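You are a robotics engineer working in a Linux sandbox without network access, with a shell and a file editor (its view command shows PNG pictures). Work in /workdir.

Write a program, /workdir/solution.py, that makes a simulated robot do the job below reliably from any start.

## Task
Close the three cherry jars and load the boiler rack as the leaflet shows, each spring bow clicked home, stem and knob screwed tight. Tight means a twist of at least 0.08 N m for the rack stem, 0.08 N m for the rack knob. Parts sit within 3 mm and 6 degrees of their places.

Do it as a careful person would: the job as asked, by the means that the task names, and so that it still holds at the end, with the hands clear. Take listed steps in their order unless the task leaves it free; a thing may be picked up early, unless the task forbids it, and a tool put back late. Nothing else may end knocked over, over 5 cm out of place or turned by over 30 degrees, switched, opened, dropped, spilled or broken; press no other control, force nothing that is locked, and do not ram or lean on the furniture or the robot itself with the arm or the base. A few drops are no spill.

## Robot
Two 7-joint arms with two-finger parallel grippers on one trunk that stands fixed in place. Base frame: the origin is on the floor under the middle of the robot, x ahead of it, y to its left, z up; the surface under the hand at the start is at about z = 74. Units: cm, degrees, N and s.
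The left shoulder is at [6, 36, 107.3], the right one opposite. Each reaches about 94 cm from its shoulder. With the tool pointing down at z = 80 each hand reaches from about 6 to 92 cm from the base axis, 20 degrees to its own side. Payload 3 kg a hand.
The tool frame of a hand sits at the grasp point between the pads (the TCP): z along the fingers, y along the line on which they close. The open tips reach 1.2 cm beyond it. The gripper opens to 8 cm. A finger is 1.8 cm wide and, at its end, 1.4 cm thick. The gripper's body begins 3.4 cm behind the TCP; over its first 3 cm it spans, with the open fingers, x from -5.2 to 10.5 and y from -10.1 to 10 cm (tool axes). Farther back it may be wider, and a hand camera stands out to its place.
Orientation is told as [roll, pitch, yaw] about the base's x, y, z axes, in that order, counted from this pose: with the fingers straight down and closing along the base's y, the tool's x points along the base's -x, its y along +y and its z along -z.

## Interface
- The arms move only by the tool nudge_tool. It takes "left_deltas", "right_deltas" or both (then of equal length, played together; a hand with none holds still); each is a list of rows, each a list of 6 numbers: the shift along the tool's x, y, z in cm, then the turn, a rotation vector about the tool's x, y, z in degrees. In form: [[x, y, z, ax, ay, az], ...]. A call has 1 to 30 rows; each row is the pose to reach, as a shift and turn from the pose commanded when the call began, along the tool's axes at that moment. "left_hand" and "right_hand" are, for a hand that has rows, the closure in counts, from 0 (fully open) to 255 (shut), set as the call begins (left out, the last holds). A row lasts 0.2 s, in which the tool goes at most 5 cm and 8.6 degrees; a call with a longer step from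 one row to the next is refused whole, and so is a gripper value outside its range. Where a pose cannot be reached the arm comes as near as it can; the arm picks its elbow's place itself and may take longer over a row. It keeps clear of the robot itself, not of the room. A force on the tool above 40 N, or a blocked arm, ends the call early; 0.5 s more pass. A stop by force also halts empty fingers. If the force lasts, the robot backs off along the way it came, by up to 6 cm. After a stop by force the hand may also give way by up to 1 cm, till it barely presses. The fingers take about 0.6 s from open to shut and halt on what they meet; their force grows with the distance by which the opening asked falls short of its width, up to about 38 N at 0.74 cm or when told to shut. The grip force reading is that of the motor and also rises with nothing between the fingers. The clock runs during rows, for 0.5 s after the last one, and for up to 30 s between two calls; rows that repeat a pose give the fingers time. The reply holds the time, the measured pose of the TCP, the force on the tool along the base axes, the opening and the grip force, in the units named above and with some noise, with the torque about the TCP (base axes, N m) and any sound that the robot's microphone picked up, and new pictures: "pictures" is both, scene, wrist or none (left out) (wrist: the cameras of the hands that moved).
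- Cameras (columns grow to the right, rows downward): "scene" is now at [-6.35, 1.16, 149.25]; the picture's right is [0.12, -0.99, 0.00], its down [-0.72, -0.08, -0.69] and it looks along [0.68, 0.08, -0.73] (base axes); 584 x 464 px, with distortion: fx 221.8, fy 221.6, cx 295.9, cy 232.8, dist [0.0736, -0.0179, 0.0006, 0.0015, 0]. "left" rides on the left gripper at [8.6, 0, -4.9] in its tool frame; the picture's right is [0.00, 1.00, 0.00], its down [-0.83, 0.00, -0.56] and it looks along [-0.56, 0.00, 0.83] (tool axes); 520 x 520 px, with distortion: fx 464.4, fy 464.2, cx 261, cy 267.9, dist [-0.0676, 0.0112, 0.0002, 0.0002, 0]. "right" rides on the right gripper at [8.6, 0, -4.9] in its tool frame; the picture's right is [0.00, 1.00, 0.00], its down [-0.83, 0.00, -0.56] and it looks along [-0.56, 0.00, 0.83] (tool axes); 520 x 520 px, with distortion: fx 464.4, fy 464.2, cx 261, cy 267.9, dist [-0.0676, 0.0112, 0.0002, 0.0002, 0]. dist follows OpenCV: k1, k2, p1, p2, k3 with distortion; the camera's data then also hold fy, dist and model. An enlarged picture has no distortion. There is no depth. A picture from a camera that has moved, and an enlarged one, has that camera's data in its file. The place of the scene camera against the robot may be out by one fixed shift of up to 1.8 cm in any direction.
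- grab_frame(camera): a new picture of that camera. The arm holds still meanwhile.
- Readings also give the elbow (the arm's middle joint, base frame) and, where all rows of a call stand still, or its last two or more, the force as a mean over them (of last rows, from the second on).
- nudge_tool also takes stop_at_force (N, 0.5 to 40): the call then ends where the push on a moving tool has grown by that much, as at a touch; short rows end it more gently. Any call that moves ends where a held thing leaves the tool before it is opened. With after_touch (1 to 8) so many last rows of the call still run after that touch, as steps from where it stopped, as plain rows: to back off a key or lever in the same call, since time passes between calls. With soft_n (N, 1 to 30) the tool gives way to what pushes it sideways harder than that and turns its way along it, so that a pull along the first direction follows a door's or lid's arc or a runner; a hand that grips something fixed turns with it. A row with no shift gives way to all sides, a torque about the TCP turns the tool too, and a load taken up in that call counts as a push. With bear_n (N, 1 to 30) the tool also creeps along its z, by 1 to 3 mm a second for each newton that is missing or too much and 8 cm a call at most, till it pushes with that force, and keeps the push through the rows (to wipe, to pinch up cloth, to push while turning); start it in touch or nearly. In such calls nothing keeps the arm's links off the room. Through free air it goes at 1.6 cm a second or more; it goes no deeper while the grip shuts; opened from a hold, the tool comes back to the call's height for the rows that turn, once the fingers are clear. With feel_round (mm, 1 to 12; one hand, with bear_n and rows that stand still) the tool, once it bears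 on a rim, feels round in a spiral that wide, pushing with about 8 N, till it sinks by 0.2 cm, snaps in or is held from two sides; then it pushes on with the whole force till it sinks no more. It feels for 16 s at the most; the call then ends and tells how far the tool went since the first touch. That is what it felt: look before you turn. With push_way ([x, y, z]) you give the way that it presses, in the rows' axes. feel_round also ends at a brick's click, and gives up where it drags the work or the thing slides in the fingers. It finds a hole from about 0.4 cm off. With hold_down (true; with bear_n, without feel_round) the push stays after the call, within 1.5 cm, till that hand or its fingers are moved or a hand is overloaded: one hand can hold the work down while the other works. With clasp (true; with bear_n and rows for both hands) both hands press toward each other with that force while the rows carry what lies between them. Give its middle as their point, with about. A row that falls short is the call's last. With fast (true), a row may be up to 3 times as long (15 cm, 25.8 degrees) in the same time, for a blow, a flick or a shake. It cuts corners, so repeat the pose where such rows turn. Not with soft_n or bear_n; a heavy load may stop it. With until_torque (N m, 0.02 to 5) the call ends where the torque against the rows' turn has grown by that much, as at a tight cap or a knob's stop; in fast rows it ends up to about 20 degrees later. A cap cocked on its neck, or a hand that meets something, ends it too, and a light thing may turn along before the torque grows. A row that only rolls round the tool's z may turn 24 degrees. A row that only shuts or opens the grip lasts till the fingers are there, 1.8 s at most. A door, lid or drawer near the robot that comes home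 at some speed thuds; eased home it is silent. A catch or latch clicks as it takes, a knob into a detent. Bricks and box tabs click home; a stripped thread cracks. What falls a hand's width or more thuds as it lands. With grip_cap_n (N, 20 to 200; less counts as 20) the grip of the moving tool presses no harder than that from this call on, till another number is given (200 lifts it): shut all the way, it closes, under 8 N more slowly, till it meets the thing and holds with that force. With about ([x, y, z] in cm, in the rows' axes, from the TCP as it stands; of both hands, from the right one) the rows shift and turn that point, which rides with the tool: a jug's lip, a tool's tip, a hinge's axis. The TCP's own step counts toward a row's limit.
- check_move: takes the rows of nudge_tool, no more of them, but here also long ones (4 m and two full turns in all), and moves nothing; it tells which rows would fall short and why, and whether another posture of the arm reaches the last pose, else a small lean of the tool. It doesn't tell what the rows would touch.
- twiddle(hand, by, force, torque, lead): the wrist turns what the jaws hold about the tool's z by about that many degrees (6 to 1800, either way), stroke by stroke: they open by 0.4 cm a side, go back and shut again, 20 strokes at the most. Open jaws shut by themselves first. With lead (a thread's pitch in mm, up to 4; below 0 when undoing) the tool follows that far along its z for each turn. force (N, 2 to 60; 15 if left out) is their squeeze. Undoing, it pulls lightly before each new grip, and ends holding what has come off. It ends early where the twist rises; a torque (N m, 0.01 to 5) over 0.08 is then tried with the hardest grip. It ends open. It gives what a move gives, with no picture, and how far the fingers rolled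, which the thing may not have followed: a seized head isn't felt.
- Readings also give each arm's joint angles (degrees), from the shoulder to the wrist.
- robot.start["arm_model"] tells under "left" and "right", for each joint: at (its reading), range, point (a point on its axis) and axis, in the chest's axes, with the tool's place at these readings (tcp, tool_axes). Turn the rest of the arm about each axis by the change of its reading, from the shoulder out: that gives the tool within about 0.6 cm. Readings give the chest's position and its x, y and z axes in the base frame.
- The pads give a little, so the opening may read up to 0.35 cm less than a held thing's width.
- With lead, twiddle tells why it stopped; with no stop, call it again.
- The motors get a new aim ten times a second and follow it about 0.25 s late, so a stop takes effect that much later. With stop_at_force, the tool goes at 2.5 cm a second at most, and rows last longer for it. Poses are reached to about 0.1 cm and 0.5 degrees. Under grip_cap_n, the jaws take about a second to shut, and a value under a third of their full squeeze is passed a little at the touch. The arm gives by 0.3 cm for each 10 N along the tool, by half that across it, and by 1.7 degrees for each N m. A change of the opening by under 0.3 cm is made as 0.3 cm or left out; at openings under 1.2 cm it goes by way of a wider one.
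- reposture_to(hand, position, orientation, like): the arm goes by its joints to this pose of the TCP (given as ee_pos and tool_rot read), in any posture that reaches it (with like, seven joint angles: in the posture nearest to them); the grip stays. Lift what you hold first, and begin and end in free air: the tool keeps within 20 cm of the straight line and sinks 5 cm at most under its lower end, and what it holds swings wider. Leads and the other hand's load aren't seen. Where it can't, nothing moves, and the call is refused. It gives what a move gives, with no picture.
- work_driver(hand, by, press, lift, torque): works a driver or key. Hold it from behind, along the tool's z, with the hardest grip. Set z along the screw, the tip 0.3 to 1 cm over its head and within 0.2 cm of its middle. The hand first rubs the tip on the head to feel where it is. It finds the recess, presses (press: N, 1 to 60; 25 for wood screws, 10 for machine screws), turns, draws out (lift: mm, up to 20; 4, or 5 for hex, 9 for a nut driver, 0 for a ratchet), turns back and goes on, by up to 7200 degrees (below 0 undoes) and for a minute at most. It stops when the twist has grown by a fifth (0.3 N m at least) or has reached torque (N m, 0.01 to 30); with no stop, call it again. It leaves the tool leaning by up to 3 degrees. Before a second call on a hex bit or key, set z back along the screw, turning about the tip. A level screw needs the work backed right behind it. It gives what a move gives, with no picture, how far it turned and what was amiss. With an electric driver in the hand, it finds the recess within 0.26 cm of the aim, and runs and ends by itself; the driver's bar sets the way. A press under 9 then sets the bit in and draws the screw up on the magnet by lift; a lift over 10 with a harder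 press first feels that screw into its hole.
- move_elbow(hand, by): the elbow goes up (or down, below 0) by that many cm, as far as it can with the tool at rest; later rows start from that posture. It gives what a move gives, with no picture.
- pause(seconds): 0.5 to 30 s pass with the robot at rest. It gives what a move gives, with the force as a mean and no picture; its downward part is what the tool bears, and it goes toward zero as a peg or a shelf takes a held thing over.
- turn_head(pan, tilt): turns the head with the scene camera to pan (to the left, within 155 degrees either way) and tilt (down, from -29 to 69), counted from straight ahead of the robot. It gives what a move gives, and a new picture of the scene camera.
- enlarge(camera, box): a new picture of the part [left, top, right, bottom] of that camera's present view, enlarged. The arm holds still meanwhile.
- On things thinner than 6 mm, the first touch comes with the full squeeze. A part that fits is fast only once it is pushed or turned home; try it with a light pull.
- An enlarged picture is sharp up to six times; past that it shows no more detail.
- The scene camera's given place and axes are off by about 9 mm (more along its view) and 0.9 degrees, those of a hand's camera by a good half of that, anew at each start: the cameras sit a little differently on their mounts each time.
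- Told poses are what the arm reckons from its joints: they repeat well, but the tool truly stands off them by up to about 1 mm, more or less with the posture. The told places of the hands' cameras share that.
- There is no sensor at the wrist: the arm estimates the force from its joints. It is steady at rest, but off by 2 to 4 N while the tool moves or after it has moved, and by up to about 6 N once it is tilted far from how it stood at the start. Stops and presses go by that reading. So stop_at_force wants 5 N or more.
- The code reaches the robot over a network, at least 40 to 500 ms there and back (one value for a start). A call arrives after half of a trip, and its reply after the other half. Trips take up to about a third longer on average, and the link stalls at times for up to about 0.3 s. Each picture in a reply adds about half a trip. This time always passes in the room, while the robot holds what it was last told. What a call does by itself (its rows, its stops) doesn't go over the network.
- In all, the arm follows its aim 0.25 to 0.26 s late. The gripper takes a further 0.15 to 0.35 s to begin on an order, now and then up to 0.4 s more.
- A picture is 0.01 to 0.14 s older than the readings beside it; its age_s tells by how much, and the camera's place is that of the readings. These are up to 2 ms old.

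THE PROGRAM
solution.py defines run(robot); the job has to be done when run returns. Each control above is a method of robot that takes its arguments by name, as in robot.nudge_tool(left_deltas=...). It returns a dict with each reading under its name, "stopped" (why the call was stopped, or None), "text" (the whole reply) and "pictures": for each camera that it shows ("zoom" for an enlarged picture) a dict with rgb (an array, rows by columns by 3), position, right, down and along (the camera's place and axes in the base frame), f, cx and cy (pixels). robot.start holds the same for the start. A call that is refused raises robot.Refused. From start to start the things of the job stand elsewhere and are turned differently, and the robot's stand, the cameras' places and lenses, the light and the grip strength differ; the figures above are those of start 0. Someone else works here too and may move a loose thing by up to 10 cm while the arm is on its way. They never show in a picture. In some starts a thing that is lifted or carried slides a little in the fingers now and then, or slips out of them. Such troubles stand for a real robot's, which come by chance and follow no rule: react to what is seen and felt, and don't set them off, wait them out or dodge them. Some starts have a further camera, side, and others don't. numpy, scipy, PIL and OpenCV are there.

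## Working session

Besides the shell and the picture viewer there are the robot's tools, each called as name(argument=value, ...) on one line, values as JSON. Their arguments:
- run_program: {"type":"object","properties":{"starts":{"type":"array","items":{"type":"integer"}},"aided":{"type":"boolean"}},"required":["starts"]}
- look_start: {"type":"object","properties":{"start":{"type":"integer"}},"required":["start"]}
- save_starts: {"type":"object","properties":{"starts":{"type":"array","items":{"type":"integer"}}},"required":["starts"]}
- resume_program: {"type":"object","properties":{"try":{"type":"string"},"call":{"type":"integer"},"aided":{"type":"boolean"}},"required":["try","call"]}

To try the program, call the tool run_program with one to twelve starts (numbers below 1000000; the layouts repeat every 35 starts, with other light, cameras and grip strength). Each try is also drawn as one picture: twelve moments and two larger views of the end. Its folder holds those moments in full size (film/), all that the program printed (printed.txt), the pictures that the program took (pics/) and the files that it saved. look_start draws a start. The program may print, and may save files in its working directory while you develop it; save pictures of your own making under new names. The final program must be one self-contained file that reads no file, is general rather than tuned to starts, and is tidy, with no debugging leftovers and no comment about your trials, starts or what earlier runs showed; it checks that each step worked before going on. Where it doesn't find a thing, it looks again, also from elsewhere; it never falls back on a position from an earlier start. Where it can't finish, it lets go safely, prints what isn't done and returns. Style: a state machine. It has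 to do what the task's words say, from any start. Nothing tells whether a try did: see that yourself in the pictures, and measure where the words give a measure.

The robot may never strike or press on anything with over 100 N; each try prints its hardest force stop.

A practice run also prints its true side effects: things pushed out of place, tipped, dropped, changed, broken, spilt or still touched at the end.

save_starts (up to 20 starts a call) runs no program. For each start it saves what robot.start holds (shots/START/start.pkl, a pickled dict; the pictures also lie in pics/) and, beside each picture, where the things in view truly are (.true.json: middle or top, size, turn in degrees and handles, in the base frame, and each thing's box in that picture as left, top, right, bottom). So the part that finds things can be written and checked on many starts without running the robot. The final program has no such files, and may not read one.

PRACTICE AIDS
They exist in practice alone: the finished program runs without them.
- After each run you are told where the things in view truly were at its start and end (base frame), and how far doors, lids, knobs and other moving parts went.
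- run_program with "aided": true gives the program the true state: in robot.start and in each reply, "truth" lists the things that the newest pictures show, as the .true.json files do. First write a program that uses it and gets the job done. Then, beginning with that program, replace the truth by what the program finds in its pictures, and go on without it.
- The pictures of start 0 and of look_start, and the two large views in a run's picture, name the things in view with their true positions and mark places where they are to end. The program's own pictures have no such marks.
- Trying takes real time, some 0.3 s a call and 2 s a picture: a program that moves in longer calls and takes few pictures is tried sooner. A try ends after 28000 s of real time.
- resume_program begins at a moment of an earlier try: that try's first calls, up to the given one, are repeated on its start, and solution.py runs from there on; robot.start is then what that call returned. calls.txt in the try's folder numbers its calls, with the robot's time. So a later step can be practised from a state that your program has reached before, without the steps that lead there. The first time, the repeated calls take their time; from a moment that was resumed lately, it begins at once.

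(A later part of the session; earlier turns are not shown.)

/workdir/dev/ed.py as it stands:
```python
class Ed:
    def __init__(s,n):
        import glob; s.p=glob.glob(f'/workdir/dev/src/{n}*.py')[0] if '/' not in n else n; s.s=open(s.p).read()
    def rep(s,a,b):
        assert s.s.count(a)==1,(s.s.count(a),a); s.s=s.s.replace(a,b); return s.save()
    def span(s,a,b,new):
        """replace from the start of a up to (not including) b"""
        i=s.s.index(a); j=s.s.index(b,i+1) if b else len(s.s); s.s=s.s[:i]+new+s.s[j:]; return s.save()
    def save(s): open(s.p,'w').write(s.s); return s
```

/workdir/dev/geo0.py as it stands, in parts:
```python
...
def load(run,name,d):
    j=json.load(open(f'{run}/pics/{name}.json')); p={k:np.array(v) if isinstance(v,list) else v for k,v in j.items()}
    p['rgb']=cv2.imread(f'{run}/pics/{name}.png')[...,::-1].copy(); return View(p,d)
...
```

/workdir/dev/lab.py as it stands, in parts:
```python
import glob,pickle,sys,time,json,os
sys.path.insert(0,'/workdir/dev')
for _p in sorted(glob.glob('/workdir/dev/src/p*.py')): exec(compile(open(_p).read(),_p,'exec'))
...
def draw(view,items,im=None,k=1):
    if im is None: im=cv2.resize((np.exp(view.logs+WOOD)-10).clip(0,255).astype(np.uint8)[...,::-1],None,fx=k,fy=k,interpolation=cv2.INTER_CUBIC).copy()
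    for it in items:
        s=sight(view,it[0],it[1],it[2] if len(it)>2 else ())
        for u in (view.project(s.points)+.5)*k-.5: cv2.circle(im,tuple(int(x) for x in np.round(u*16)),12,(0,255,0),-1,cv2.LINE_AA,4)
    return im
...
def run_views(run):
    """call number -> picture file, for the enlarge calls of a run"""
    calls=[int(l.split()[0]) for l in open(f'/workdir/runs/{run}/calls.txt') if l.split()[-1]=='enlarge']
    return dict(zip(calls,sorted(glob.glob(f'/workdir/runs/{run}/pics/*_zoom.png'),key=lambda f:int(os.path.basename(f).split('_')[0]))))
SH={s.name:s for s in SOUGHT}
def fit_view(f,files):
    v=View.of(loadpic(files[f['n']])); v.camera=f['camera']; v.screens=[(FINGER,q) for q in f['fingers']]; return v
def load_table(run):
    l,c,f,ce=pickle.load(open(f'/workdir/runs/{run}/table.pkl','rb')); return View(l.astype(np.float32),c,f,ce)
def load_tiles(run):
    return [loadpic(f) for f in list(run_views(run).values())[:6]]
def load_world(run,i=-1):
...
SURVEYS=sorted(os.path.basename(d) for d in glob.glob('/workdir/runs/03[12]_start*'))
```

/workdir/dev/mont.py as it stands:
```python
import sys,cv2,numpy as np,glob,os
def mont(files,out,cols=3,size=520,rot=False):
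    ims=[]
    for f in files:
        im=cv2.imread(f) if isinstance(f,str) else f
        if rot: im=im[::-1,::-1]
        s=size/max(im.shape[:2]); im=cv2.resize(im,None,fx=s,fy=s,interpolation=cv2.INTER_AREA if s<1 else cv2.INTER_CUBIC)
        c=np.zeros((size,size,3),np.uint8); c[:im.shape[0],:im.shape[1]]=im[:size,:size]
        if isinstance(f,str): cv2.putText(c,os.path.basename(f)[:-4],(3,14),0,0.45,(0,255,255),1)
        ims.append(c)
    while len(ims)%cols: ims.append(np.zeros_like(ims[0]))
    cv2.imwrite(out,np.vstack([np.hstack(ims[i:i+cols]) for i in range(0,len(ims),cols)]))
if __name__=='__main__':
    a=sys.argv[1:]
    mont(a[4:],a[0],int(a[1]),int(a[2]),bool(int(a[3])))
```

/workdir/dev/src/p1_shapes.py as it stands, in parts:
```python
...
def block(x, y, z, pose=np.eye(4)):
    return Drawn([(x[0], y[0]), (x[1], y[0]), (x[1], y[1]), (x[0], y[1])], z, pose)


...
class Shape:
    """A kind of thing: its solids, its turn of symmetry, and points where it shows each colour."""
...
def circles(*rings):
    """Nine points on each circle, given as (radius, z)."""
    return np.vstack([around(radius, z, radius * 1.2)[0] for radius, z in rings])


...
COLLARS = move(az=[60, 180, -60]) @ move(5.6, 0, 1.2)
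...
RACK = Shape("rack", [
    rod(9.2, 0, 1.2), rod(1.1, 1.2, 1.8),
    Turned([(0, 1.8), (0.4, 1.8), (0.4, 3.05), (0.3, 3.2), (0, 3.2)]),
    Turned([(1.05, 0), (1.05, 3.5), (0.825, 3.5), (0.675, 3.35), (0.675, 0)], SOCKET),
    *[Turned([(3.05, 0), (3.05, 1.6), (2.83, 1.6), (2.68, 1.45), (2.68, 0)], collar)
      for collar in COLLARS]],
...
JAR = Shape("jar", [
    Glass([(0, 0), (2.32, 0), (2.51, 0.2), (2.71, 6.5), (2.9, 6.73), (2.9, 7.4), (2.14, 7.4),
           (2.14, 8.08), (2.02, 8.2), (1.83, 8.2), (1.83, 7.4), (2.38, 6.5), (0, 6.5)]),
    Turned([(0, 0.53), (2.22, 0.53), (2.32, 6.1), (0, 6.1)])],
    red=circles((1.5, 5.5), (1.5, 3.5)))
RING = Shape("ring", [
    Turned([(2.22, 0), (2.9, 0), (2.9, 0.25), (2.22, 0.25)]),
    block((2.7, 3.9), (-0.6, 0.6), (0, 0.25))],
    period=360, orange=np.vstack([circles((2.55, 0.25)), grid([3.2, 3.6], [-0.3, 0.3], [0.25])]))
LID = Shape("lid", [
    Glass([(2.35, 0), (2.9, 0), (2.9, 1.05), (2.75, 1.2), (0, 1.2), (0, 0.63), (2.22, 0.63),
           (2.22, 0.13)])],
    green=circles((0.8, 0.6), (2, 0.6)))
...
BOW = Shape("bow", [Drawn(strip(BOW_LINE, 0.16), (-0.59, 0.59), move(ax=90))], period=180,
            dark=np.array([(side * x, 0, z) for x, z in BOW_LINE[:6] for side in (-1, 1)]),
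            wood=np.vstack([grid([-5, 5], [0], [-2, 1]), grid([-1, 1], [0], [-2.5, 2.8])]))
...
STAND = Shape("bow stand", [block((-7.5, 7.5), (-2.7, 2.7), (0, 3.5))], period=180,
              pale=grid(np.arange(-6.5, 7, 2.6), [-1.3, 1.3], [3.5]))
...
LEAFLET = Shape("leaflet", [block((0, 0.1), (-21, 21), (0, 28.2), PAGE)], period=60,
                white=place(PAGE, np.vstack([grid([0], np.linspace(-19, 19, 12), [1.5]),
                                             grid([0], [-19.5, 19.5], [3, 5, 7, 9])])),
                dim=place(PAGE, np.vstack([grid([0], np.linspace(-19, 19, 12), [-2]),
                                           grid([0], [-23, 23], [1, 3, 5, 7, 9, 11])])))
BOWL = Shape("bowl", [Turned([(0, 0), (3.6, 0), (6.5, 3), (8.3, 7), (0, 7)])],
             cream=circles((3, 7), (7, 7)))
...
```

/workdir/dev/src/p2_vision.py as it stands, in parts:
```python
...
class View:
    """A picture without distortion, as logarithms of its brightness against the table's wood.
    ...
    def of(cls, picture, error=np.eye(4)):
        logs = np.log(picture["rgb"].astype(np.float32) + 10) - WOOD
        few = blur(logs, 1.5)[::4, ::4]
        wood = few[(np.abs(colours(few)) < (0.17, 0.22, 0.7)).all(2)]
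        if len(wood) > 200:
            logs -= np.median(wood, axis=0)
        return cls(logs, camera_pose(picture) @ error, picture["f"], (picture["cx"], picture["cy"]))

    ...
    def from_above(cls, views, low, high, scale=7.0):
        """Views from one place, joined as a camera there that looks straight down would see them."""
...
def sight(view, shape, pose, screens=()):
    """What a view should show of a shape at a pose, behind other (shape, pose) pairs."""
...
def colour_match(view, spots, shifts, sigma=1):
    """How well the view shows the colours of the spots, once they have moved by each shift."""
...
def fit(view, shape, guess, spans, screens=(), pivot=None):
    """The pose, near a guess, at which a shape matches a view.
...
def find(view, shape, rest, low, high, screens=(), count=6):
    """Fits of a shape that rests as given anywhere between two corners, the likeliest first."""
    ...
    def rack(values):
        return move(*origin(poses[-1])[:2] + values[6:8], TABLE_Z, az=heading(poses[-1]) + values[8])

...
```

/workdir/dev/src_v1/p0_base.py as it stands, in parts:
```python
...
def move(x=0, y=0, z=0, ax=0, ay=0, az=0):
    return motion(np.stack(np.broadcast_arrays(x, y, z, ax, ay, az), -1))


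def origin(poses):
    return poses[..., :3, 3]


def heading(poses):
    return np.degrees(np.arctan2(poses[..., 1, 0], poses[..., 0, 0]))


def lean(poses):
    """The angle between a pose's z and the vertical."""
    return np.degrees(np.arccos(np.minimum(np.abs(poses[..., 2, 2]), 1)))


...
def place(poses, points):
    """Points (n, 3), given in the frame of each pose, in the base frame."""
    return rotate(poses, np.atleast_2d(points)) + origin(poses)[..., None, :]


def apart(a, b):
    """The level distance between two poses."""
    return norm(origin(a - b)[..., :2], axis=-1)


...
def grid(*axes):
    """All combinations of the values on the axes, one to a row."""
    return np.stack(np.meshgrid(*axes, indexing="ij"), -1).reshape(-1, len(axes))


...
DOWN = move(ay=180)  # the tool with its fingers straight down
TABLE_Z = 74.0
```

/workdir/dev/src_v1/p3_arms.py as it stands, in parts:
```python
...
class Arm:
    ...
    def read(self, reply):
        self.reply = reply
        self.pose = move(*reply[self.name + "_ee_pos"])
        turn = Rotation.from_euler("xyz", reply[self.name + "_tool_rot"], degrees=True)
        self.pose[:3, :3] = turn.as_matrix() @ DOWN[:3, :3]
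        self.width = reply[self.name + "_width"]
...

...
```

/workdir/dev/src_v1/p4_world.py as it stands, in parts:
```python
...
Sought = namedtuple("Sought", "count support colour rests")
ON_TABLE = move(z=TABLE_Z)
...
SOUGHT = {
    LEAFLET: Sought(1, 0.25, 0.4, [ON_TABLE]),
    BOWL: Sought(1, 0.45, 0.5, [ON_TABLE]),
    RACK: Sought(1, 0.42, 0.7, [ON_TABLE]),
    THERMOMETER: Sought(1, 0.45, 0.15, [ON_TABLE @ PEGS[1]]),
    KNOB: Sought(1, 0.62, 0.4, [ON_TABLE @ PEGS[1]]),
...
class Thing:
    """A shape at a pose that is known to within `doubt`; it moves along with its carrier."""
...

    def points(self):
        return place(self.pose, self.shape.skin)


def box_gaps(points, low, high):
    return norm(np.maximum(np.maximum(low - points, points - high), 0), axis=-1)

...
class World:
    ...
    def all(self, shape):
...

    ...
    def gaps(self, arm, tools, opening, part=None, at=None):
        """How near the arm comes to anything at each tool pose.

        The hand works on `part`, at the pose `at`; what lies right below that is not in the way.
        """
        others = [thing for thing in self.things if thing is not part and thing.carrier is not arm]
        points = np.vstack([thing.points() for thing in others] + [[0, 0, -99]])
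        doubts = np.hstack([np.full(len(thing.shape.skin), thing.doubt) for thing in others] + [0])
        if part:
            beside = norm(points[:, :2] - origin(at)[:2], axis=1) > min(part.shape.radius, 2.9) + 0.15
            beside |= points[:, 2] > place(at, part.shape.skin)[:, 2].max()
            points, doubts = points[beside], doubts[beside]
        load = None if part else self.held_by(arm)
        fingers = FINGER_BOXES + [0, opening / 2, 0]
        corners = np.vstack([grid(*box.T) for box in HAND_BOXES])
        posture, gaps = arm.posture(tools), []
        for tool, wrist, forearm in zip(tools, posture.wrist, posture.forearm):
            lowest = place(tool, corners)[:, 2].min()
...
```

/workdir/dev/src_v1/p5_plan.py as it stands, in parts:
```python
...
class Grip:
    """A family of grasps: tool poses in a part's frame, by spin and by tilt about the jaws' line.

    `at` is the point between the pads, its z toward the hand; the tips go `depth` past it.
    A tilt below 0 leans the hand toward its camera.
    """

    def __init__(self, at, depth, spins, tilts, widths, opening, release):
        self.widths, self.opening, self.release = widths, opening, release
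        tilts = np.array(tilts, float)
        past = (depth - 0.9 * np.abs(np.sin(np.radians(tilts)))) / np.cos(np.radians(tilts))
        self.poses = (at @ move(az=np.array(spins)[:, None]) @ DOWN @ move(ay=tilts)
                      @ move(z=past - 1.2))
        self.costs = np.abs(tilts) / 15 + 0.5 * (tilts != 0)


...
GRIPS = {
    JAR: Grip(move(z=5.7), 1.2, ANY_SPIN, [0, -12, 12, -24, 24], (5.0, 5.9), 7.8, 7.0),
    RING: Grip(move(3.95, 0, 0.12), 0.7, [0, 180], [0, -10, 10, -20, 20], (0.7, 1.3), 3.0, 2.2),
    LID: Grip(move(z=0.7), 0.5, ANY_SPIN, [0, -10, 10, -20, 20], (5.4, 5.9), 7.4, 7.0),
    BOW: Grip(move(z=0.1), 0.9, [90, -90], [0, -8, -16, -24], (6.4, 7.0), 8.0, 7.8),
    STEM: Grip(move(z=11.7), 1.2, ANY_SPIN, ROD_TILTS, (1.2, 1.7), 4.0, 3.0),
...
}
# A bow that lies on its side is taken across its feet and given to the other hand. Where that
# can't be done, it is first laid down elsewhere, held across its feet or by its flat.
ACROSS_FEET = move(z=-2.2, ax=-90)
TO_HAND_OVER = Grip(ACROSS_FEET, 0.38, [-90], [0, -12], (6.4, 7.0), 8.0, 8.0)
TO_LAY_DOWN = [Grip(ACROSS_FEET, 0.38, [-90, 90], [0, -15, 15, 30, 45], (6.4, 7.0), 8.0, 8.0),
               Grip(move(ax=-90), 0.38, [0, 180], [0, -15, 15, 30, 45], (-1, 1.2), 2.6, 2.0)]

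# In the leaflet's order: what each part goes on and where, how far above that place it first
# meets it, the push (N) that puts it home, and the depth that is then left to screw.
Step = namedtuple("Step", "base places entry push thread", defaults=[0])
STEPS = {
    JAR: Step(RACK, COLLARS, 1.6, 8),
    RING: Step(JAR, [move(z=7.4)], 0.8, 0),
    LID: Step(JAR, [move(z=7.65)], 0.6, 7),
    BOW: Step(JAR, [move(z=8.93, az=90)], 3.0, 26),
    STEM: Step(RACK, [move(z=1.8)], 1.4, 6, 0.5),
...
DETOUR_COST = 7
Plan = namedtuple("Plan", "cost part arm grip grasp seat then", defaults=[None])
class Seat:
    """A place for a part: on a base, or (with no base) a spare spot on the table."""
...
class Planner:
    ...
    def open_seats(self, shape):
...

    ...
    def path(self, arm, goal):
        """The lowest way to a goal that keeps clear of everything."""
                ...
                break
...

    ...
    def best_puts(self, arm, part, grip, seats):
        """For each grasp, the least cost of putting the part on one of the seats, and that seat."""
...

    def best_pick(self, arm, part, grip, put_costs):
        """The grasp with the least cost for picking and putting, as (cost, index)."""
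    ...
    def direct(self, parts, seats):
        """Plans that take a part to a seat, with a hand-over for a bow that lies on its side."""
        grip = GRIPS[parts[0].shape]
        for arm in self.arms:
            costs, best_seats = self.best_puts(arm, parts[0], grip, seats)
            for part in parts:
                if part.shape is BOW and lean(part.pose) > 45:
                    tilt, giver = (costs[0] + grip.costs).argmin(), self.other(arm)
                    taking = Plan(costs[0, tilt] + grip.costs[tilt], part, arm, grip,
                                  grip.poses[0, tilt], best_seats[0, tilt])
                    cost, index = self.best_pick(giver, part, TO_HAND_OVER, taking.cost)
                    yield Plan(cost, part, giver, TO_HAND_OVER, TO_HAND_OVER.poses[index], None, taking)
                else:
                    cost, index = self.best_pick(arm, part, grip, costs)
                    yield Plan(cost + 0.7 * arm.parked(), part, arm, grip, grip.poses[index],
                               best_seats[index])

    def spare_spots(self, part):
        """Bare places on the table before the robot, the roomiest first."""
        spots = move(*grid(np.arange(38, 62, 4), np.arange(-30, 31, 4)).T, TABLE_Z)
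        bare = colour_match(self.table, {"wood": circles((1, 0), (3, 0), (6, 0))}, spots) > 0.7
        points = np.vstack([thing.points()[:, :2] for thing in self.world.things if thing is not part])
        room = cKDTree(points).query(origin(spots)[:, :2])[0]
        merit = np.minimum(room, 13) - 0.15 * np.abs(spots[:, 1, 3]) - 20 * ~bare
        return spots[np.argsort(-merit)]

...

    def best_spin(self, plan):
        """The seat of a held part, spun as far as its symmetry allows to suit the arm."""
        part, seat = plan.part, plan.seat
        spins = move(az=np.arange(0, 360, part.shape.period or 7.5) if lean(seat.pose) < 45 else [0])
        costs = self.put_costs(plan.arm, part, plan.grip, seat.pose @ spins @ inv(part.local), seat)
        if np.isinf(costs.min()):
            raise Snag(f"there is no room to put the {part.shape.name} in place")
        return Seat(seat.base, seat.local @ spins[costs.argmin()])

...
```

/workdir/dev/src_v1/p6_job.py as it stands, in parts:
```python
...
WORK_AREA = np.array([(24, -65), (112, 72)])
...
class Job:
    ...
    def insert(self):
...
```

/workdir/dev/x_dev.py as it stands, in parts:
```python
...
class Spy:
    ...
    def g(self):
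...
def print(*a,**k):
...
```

View /tmp/w.png

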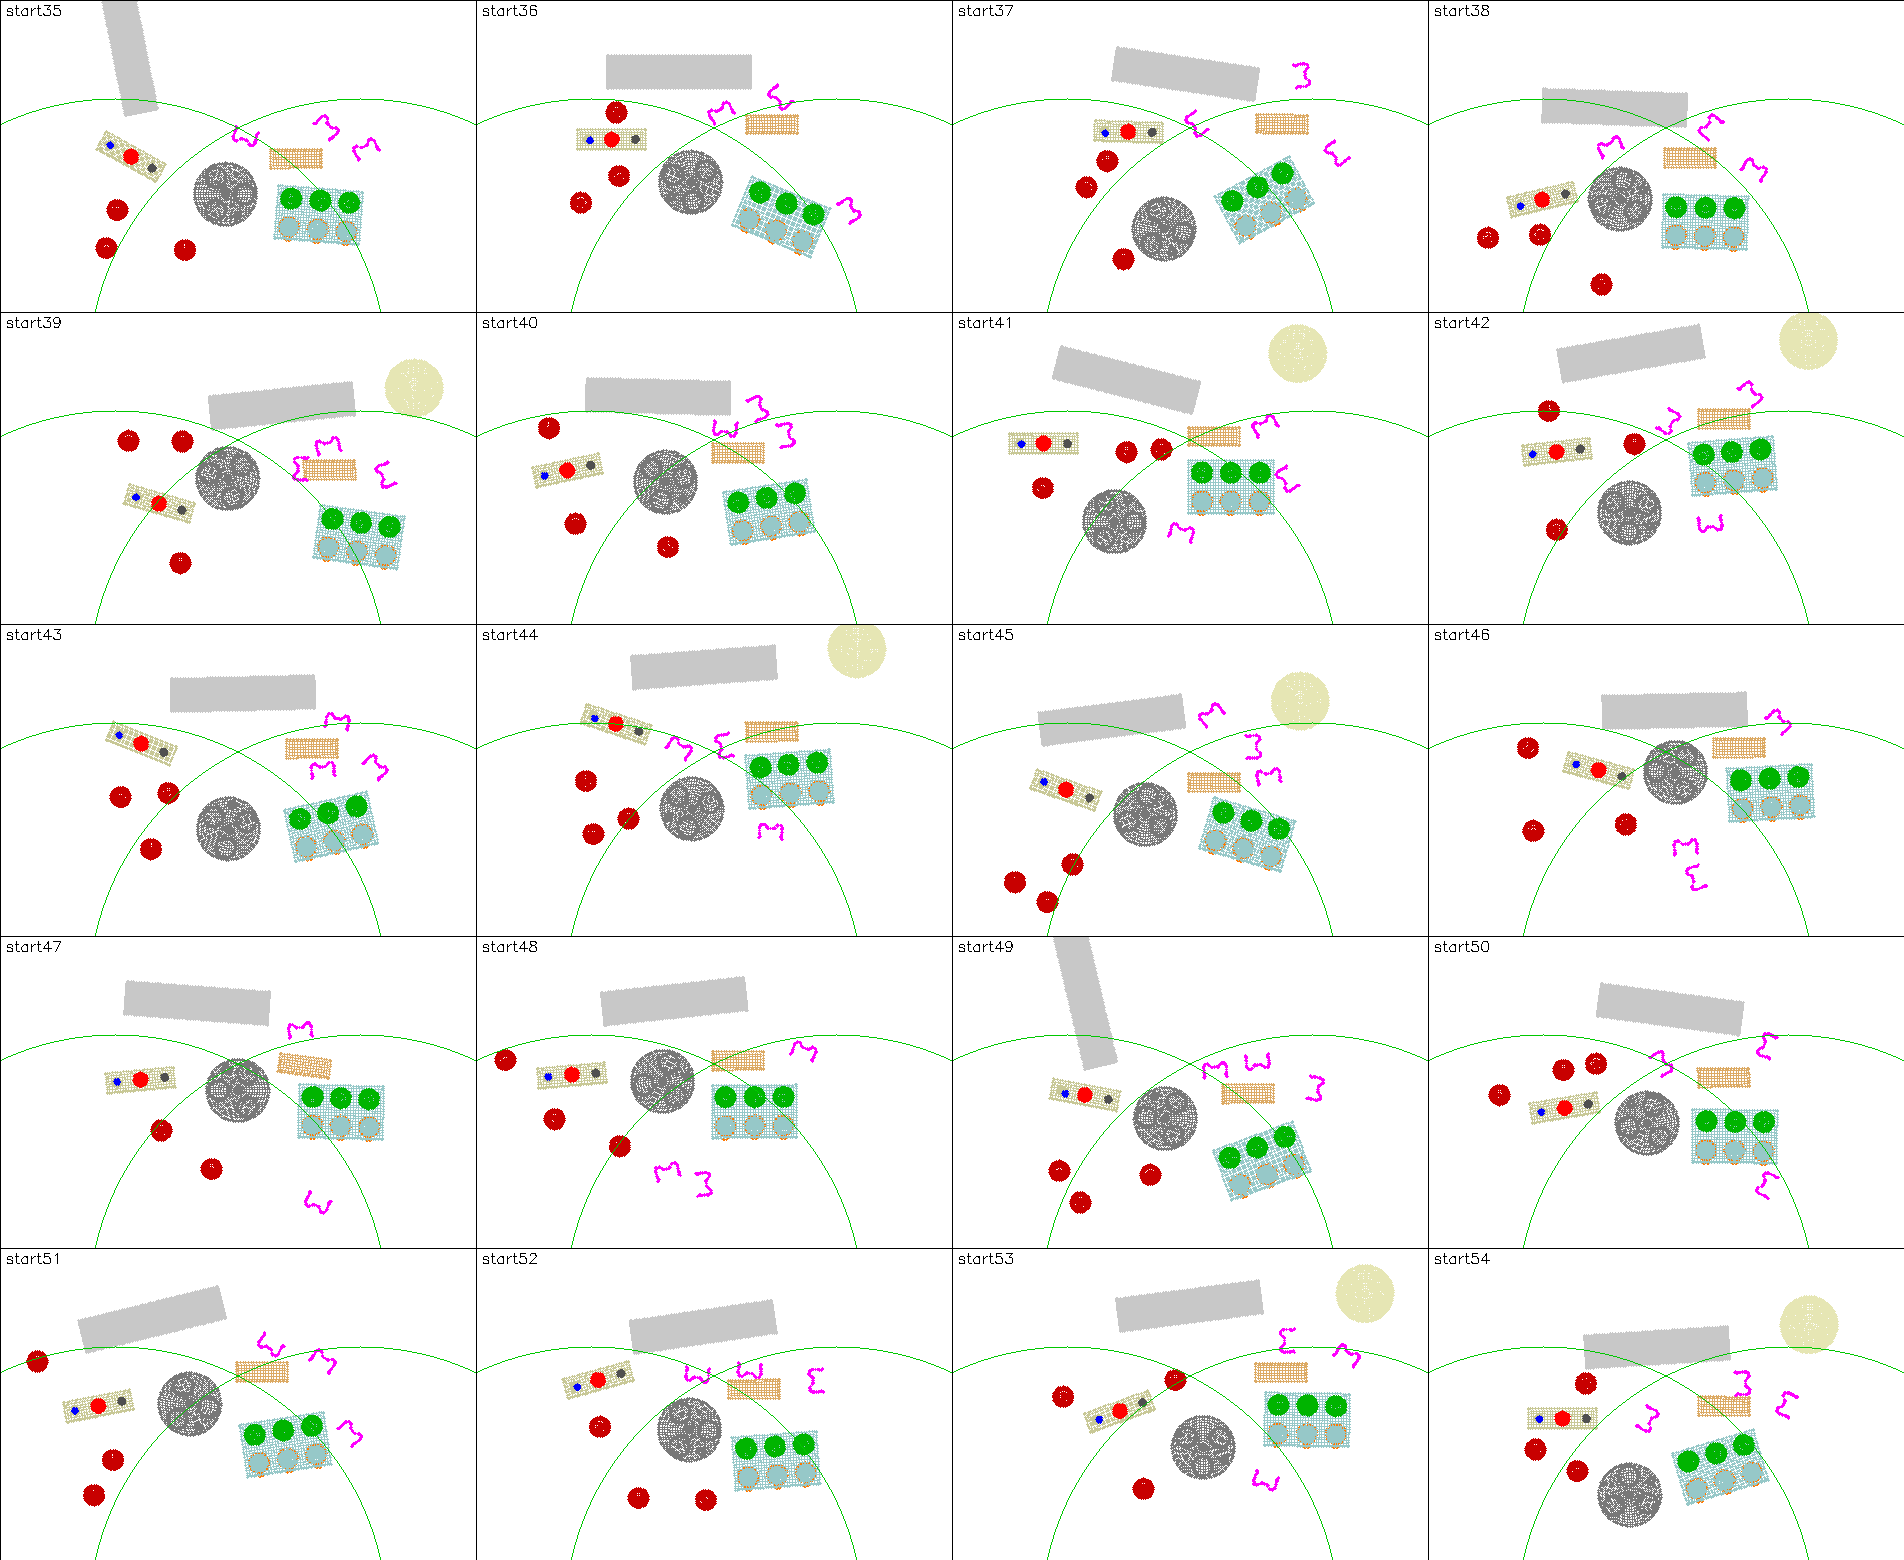

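```bash
cd /workdir; cp -r dev/src dev/src_v2; cat > /tmp/e1.py <<'E'
import sys; sys.path.insert(0,'/workdir/dev')
from ed import Ed
e=Ed('p5')
e.rep('''    `at` is the point between the pads, its z toward the hand; the tips go `depth` past it.
    A tilt below 0 leans the hand toward its camera.
''','''    `at` is the point between the pads (or several), its z toward the hand; the tips go `depth`
    past it. A tilt below 0 leans the hand toward its camera.
''')
e.rep('''        self.poses = (at @ move(az=np.array(spins)[:, None]) @ DOWN @ move(ay=tilts)
                      @ move(z=past - 1.2))
''','''        spun = (at.reshape(-1, 1, 4, 4) @ move(az=spins)).reshape(-1, 1, 4, 4)
        self.poses = spun @ DOWN @ move(ay=tilts) @ move(z=past - 1.2)
''')
e.rep("Grip(move(3.95, 0, 0.12)","Grip(move(4.12, 0, 0.12)")
e.span("# A bow that lies on its side is taken","\n# In the leaflet's order",'''# A bow that lies on its side is taken across its feet and given to the other hand. Where that
# can't be done, it is first laid down elsewhere, held across its feet or pinched by its flat or a leg.
ACROSS_FEET = move(z=-2.2, ax=-90)
PINCHES = move([0, -3.29, 3.29], 0, [0, -1.15, -1.15], ax=-90) @ move(az=[0, 90, 90])
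LOW_TILTS = [0, -15, 15, 30, 45]
TO_HAND_OVER = Grip(ACROSS_FEET, 0.38, [-90], [0, -12], (6.4, 7.0), 8.0, 8.0)
TO_LAY_DOWN = [Grip(ACROSS_FEET, 0.38, [-90, 90], LOW_TILTS, (6.4, 7.0), 8.0, 8.0),
               Grip(PINCHES, 0.38, [0, 180], LOW_TILTS, (-1, 0.6), 1.5, 1.5)]
''')
e.span("    def spare_spots(self, part):","    def best_spin",'''    def ahead(self):
        """A planner for the table as it will be once the jars stand in the rack."""
        jars = [Thing(JAR, pose, 0.1) for pose in self.world.all(RACK)[0].pose @ COLLARS]
        lids = [Thing(LID, jar.pose @ STEPS[LID].places[0], 0.1) for jar in jars]
        world = World()
        world.things = jars + lids + [thing for thing in self.world.things
                                      if thing.shape not in (JAR, RING, LID)]
        return Planner(world, self.arms)

    def ease(self, parts):
        """For each part, the least cost of taking it straight to its place when its turn has come."""
        planner = self.ahead() if parts[0].shape is BOW else self
        plans = list(planner.direct(parts, planner.open_seats(parts[0].shape)))
        return np.array([min(plan.cost for plan in plans if plan.part is part) for part in parts])

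    def spare_seats(self, part):
        """Bare places on the table from which a part will be easy to take, each with its cost."""
        spots = move(*grid(np.arange(36, 69, 4), np.arange(-44, 45, 4)).T, TABLE_Z)
        bare = colour_match(self.table, {"wood": circles((1, 0), (3, 0), (6, 0))}, spots) > 0.7
        points = np.vstack([thing.points()[:, :2] for thing in self.world.things if thing is not part])
        room = cKDTree(points).query(origin(spots)[:, :2])[0]
        merit, poses = np.minimum(room, 13) - 0.08 * np.abs(spots[:, 1, 3]) - 20 * ~bare, []
        rests = move(z=0.6, az=np.arange(0, 360, 45)) @ move(ax=90) if part.lies() else [np.eye(4)]
        while len(poses) < 4 * len(rests) and merit.max() > 3:
            poses += list(spots[merit.argmax()] @ rests)
            merit[apart(spots, poses[-1]) < 14] = 0
        costs = self.ease([Thing(part.shape, pose, 0.1) for pose in poses]) if poses else []
        return [(Seat(None, pose), cost) for pose, cost in zip(poses, costs) if cost < DETOUR_COST]

    def detours(self, parts):
        """Plans that lay a part down where it is easier to take."""
        parts = [part for part in parts if part.shape in (JAR, LID) or part.lies()]
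        for seat, later in self.spare_seats(parts[0]) if parts else ():
            for arm in self.arms:
                for grip in TO_LAY_DOWN if parts[0].lies() else [GRIPS[parts[0].shape]]:
                    costs = self.best_puts(arm, parts[0], grip, [seat])[0] + later / 2 + DETOUR_COST
                    for part in parts:
                        cost, index = self.best_pick(arm, part, grip, costs)
                        yield Plan(cost, part, arm, grip, grip.poses[index], seat)

    def plan(self, parts, seats):
        plans = list(self.direct(parts, seats))
        if min(plan.cost for plan in plans) > DETOUR_COST:
            plans += self.detours(parts)
        return min(plans, key=lambda plan: plan.cost)

''')
e.rep("if part.shape is BOW and lean(part.pose) > 45:\n                    tilt","if part.lies():\n                    tilt")
e=Ed('p4')
e.rep('''    def points(self):
        return place(self.pose, self.shape.skin)
''','''    def points(self):
        return place(self.pose, self.shape.skin)

    def lies(self):
        return lean(self.pose) > 45
''')
e.rep('''        if part:
            beside''','''        if part and at[2, 3] > TABLE_Z + 1:
            beside''')
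e.rep("BOWL: Sought(1, 0.45,","BOWL: Sought(1, 0.36,")
E
python3 /tmp/e1.py
cat > /tmp/fixw.py <<'E'
exec(open('/workdir/dev/lab.py').read())
# redo leaflet / bowl in the saved worlds
out={}
for r in SURVEYS:
    W,arms=load_world(r); T=load_table(r)
    W.things=[t for t in W.things if t.shape not in (LEAFLET,BOWL)]
    for sh in (LEAFLET,BOWL):
        f=find(T,sh,ON_TABLE,*WORK_AREA,(),4)
        if f and f[0].support>SOUGHT[sh].support and f[0].colour>SOUGHT[sh].colour: W.things.append(Thing(sh,f[0].pose,1.0))
    for t in W.things:
        if t.shape not in (LEAFLET,BOWL): t.doubt=.1
    out[r]=[(t.shape.name,t.pose,t.doubt) for t in W.things]
    print(r,[(t.shape.name,origin(t.pose)[:2],round(heading(t.pose))) for t in W.things if t.shape in (LEAFLET,BOWL,STAND)])
pickle.dump(out,open('/workdir/dev/worlds20.pkl','wb'))
E
time python3 /tmp/fixw.py
```

```text
031_start35 [('bow stand', array([ 68.31, -17.08]), -90), ('leaflet', array([84.86, 10.87]), 6), ('bowl', array([ 91.05, -40.27]), 0)]
031_start36 [('bow stand', array([ 78.43, -17.02]), 90), ('leaflet', array([88.93, 10.36]), 0), ('bowl', array([100.65, -41.04]), 0)]
031_start37 [('bow stand', array([ 78.52, -27.08]), 89), ('leaflet', array([88.02,  2.82]), -7), ('bowl', array([101.65, -50.35]), 0)]
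031_start38 [('bow stand', array([68.52, -7.05]), -90), ('bowl', array([ 90.83, -30.54]), 0)]
031_start39 [('bow stand', array([ 68.53, -26.91]), -90), ('leaflet', array([ 81.42, -13.56]), 6), ('bowl', array([ 91.09, -50.78]), 0)]
031_start40 [('bow stand', array([73.53, -7.01]), 90), ('leaflet', array([85.35, 16.53]), -1), ('bowl', array([ 95.59, -29.85]), 0)]
031_start41 [('bow stand', array([78.45, -7.01]), 90), ('leaflet', array([90.94, 19.33]), -15), ('bowl', array([101.68, -32.01]), 0)]
031_start42 [('bow stand', array([ 83.5 , -17.07]), -90), ('leaflet', array([97.97,  9.46]), 10), ('bowl', array([106.72, -41.84]), 0)]
031_start43 [('bow stand', array([ 78.34, -21.83]), -89), ('leaflet', array([89.6 , -1.44]), 1), ('bowl', array([100.2 , -46.89]), 0)]
031_start44 [('bow stand', array([ 83.28, -16.92]), -90), ('leaflet', array([97.77,  1.63]), 4), ('bowl', array([106.79, -41.55]), 0)]
032_start45 [('bow stand', array([68.45, -6.99]), -90), ('leaflet', array([82.74, 22.85]), 7), ('bowl', array([ 91.62, -31.34]), 0)]
032_start46 [('bow stand', array([ 78.55, -21.58]), -90), ('leaflet', array([84.56, -2.61]), 1), ('bowl', array([101.67, -46.67]), 0)]Traceback (most recent call last):
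  File "/tmp/fixw.py", line 5, in <module>
    W,arms=load_world(r); T=load_table(r)
                            ~~~~~~~~~~^^^
  File "<string>", line 49, in load_table
FileNotFoundError: [Errno 2] No such file or directory: '/workdir/runs/032_start47/table.pkl'

real	0m19.933s
user	0m19.127s
sys	0m1.380s
```

```bash
cd /workdir; cat > /tmp/fixw.py <<'E'
exec(open('/workdir/dev/lab.py').read())
out={}
for r in SURVEYS:
    W,arms=load_world(r)
    T=load_table(r) if r!='032_start47' else View.from_above([View.of(p) for p in load_tiles(r)],WORK_AREA[0]-[4,10],WORK_AREA[1]+[38,13])
    W.things=[t for t in W.things if t.shape not in (LEAFLET,BOWL)]
    for sh in (LEAFLET,BOWL):
        F=find(T,sh,ON_TABLE,*WORK_AREA,(),4)
        f=[g for g in F if g.support>SOUGHT[sh].support and g.colour>SOUGHT[sh].colour]
        if f: W.things.append(Thing(sh,f[0].pose,1.0))
        if sh is LEAFLET: print(r,[(origin(g.pose)[:2].round(),round(heading(g.pose)),round(float(g.support),2),round(float(g.colour),2)) for g in F[:3]])
    for t in W.things:
        if t.shape not in (LEAFLET,BOWL): t.doubt=.1
    out[r]=[(t.shape.name,t.pose,t.doubt) for t in W.things]
pickle.dump(out,open('/workdir/dev/worlds20.pkl','wb'))
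E
time python3 /tmp/fixw.py | sed 's/array//g'
```

```text
031_start35 [(([85., 11.]), 6, 0.43, 0.42), (([89., 10.]), 11, 0.37, 0.51), (([105.,  17.]), -2, 0.38, 0.37)]
031_start36 [(([89., 10.]), 0, 0.56, 0.65), (([97.,  9.]), 3, 0.38, 0.51), (([89.,  4.]), 0, 0.43, 0.39)]
031_start37 [(([88.,  3.]), -7, 0.66, 0.79), (([90.,  2.]), -4, 0.39, 0.64), (([88.,  0.]), -7, 0.41, 0.58)]
031_start38 [(([81., 15.]), -2, 0.55, 0.38), (([78., 16.]), -13, 0.42, 0.58), (([87., 15.]), -1, 0.38, 0.47)]
031_start39 [(([ 81., -14.]), 6, 0.49, 0.78), (([ 85., -13.]), 6, 0.37, 0.38), (([ 85., -39.]), 12, 0.32, 0.47)]
031_start40 [(([85., 17.]), -1, 0.52, 0.73), (([100.,  16.]), -1, 0.69, 0.24), (([91., 16.]), -1, 0.44, 0.46)]
031_start41 [(([91., 19.]), -15, 0.62, 0.75), (([92., 23.]), -15, 0.52, 0.4), (([95., 33.]), -15, 0.43, 0.38)]
031_start42 [(([98.,  9.]), 10, 0.83, 0.77), (([101.,  12.]), -8, 0.25, 0.58), (([110.,  13.]), 9, 0.34, 0.29)]
031_start43 [(([90., -1.]), 1, 0.61, 0.83), (([92., -1.]), -2, 0.49, 0.66), (([90., -4.]), 1, 0.4, 0.47)]
031_start44 [(([98.,  2.]), 4, 0.67, 0.7), (([96., 17.]), 6, 0.43, 0.33), (([101.,   3.]), -4, 0.33, 0.51)]
032_start45 [(([83., 23.]), 7, 0.48, 0.77), (([89., 23.]), 11, 0.38, 0.42), (([105.,  32.]), -3, 0.35, 0.41)]
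032_start46 [(([85., -3.]), 1, 0.63, 0.71), (([87., -2.]), -3, 0.48, 0.52), (([84.,  9.]), 1, 0.46, 0.24)]
032_start47 [(([90., 14.]), -4, 0.76, 0.71), (([89.,  0.]), -4, 0.48, 0.39), (([94., 14.]), -5, 0.44, 0.43)]
032_start48 [(([91., 11.]), 6, 0.61, 0.81), (([91.,  7.]), 6, 0.43, 0.44), (([100.,  10.]), 11, 0.33, 0.31)]
032_start49 [(([79., 11.]), 0, 0.44, 0.8), (([83., 11.]), 0, 0.54, 0.35), (([87., 10.]), 3, 0.39, 0.42)]
032_start50 [(([89., -1.]), -8, 0.72, 0.79), (([89.,  3.]), -8, 0.48, 0.42), (([88., -6.]), -8, 0.43, 0.4)]
032_start51 [(([89., 25.]), 14, 0.47, 0.73), (([90., 20.]), 14, 0.48, 0.41), (([96., 26.]), 18, 0.41, 0.49)]
032_start52 [(([87.,  3.]), 8, 0.57, 0.71), (([94.,  4.]), 6, 0.44, 0.43), (([86.,  8.]), 8, 0.41, 0.39)]
032_start53 [(([93., -0.]), 7, 0.72, 0.73), (([94., -6.]), 7, 0.45, 0.37), (([101.,   1.]), 6, 0.37, 0.46)]
032_start54 [(([82.,  3.]), 3, 0.42, 0.64), (([88.,  5.]), -2, 0.37, 0.53), (([84.,  2.]), 16, 0.24, 0.51)]
real	0m32.145s
user	0m31.678s
sys	0m1.446s
```

```bash
cd /workdir; cat > /tmp/leaf.py <<'E'
exec(open('/workdir/dev/lab.py').read())
Ws=pickle.load(open('/workdir/dev/worlds20.pkl','rb'))
ims=[]
for r in SURVEYS:
    F=pickle.load(open(f'/workdir/runs/{r}/fits.pkl','rb')); files=run_views(r)
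    C=pickle.load(open(f'/workdir/runs/{r}/calls.pkl','rb')); err=C['worlds'][-1]['errors']
    things=[(SH[n],p) for n,p,d in Ws[r]]
    L=[p for s,p in things if s is LEAFLET]
    if not L: L=[move(81,15,74,az=-2)]
    L=L[0]; scr=[(s,p) for s,p in things if s is not LEAFLET]
    seen={}
    for f in F:
        if 'n' in f and f['state']=='review': seen[f['n']]=f
    best=None
    for n,f in seen.items():
        v=fit_view(f,files); s=sight(v,LEAFLET,L,scr)
        if best is None or s.share>best[0]: best=(s.share,v,n)
    if not best: continue
    g=fit(best[1],LEAFLET,L,[5,5,0,0,0,12],scr)
    print(r,best[2],'share %.2f sup %.2f col %.2f'%(g.share,g.support,g.colour),origin(g.pose-L)[:2],round(heading(g.pose)-heading(L),1))
    ims.append(cv2.resize(draw(best[1],[(LEAFLET,g.pose,scr)]),(380,380)))
ims+=[ims[0]*0]*(-len(ims)%5)
cv2.imwrite('/tmp/w.png',np.vstack([np.hstack(ims[i:i+5]) for i in range(0,len(ims),5)]))
E
time python3 /tmp/leaf.py
```

```text
031_start35 52 share 0.44 sup 0.42 col 0.63 [1.83 1.16] 0.1
031_start36 76 share 0.60 sup 0.63 col 0.83 [-0.42 -0.24] 0.9
031_start37 55 share 0.64 sup 0.59 col 0.85 [ 0.27 -0.92] -1.2
031_start38 49 share 0.59 sup 0.64 col 0.87 [ 1.16 -1.53] 8.5
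031_start39 68 share 0.28 sup 0.90 col 0.84 [ 0.04 -0.41] 0.4
031_start40 68 share 0.25 sup 0.91 col 0.85 [-0.79 -1.15] -0.4
031_start41 49 share 0.73 sup 0.50 col 0.71 [-0.76  0.46] 0.3
031_start42 45 share 0.31 sup 0.97 col 0.70 [-0.36 -0.46] 0.0
031_start43 49 share 0.12 sup 0.98 col 0.67 [0.8  0.37] 0.7
031_start44 47 share 0.65 sup 0.65 col 0.80 [-0.43  0.94] -0.3
032_start45 50 share 0.72 sup 0.63 col 0.81 [-0.9  -0.45] 0.6
032_start46 45 share 0.18 sup 0.98 col 0.84 [ 0.08 -0.24] -0.9
032_start48 46 share 0.23 sup 0.73 col 0.86 [-0.21 -0.01] -1.1
032_start49 53 share 0.42 sup 0.79 col 0.84 [ 0.41 -0.42] -1.2
032_start50 47 share 0.64 sup 0.60 col 0.82 [-1.43  0.75] 0.2
032_start51 50 share 0.63 sup 0.57 col 0.86 [ 0.66 -1.39] -0.3
032_start52 70 share 0.26 sup 0.97 col 0.79 [-0.28  0.66] -0.8
032_start53 50 share 0.62 sup 0.61 col 0.84 [-0.75  1.3 ] 0.1
032_start54 66 share 0.60 sup 0.61 col 0.85 [-1.03  0.01] -2.0
real	0m12.283s
user	0m11.794s
sys	0m0.774s
```

View /tmp/w.png

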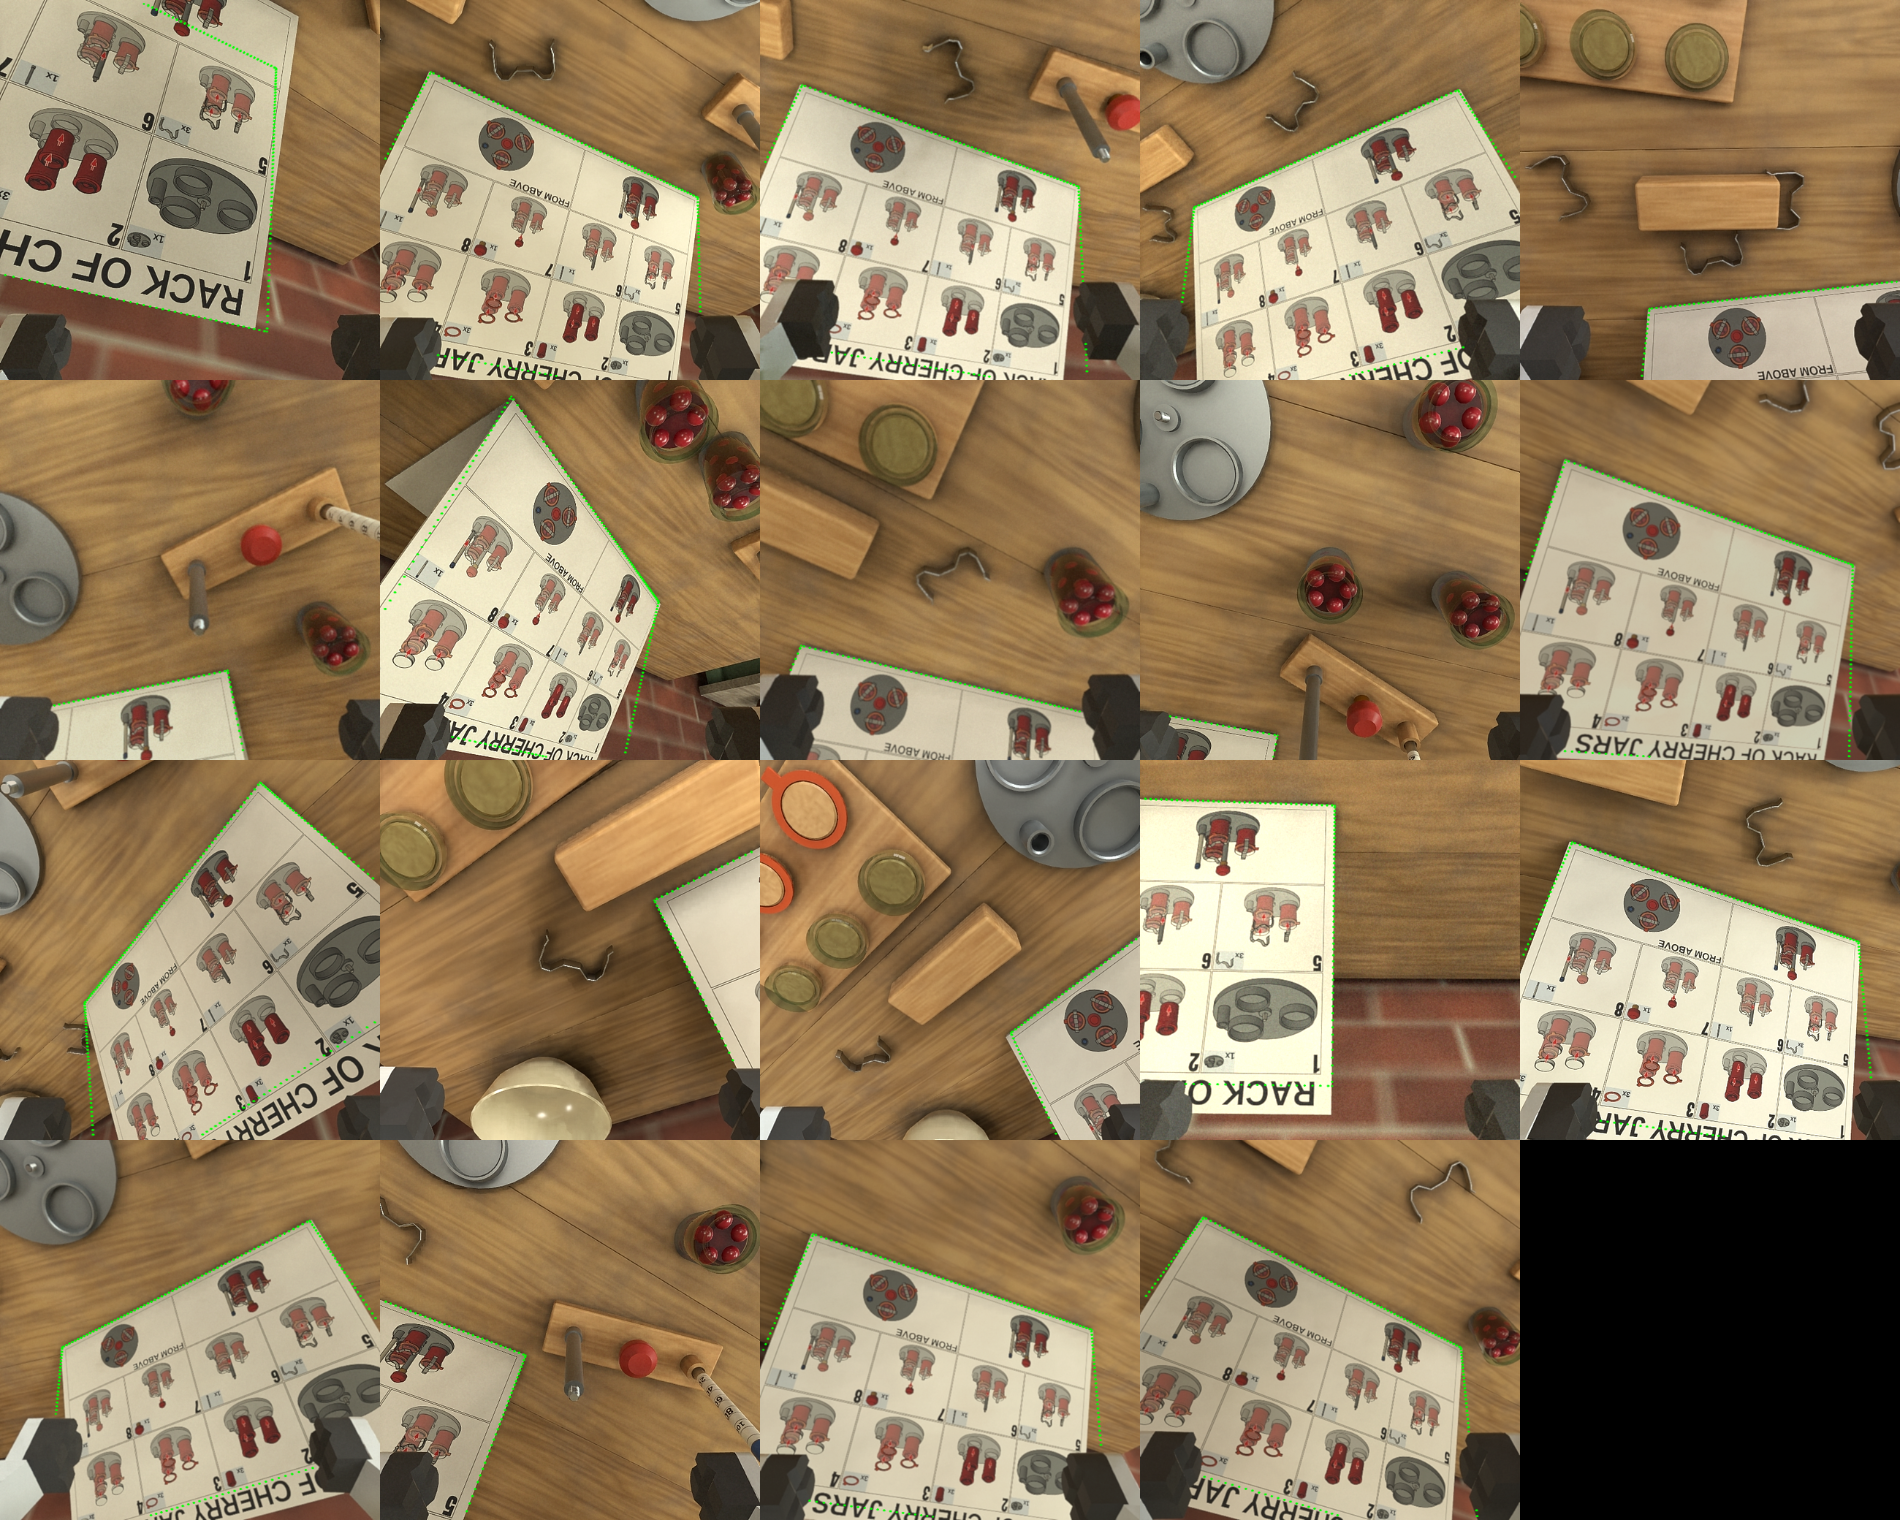

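```bash
cd /workdir; cat > /tmp/leaf2.py <<'E'
exec(open('/workdir/dev/lab.py').read())
Ws=pickle.load(open('/workdir/dev/worlds20.pkl','rb'))
V=[]
for r,n in (('031_start36',76),('031_start37',55),('031_start41',49),('031_start44',47),('032_start45',50),('032_start50',47),('032_start51',50),('032_start53',50),('032_start49',53),('032_start54',66)):
    F=pickle.load(open(f'/workdir/runs/{r}/fits.pkl','rb')); files=run_views(r)
    f=[f for f in F if f.get('n')==n][0]
    things=[(SH[n],p) for n,p,d in Ws[r]]
    V.append((fit_view(f,files),[p for s,p in things if s is LEAFLET][0],[(s,p) for s,p in things if s is not LEAFLET]))
for le in (20,23,24,25,26,28):
  for h in (28.2,29.7):
    P=move(ay=le); S=Shape('l',[block((0,.1),(-21,21),(0,h),P)],period=60,**LEAFLET.spots)
    print(le,h,np.array([fit(v,S,L,[2.5,2.5,0,0,0,4],scr).support for v,L,scr in V]))
E
time python3 /tmp/leaf2.py
```

```text
20 28.2 [0.63 0.59 0.5  0.65 0.63 0.61 0.57 0.6  0.79 0.6 ]
20 29.7 [0.71 0.7  0.56 0.66 0.68 0.66 0.64 0.67 0.79 0.65]
23 28.2 [0.67 0.61 0.53 0.59 0.7  0.63 0.73 0.64 0.79 0.64]
23 29.7 [0.71 0.64 0.55 0.69 0.67 0.69 0.72 0.72 0.8  0.66]
24 28.2 [0.64 0.59 0.52 0.59 0.64 0.63 0.73 0.67 0.8  0.62]
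24 29.7 [0.7  0.65 0.56 0.7  0.68 0.72 0.72 0.74 0.8  0.67]
25 28.2 [0.65 0.6  0.54 0.62 0.67 0.64 0.71 0.68 0.79 0.64]
25 29.7 [0.71 0.66 0.62 0.71 0.7  0.74 0.77 0.77 0.81 0.71]
26 28.2 [0.66 0.62 0.54 0.63 0.73 0.65 0.74 0.7  0.8  0.67]
26 29.7 [0.7  0.68 0.57 0.73 0.73 0.75 0.82 0.8  0.83 0.73]
28 28.2 [0.71 0.66 0.6  0.63 0.73 0.7  0.69 0.71 0.8  0.72]
28 29.7 [0.79 0.75 0.69 0.77 0.76 0.81 0.81 0.81 0.88 0.79]
real	0m32.742s
user	0m27.614s
sys	0m6.246s
```

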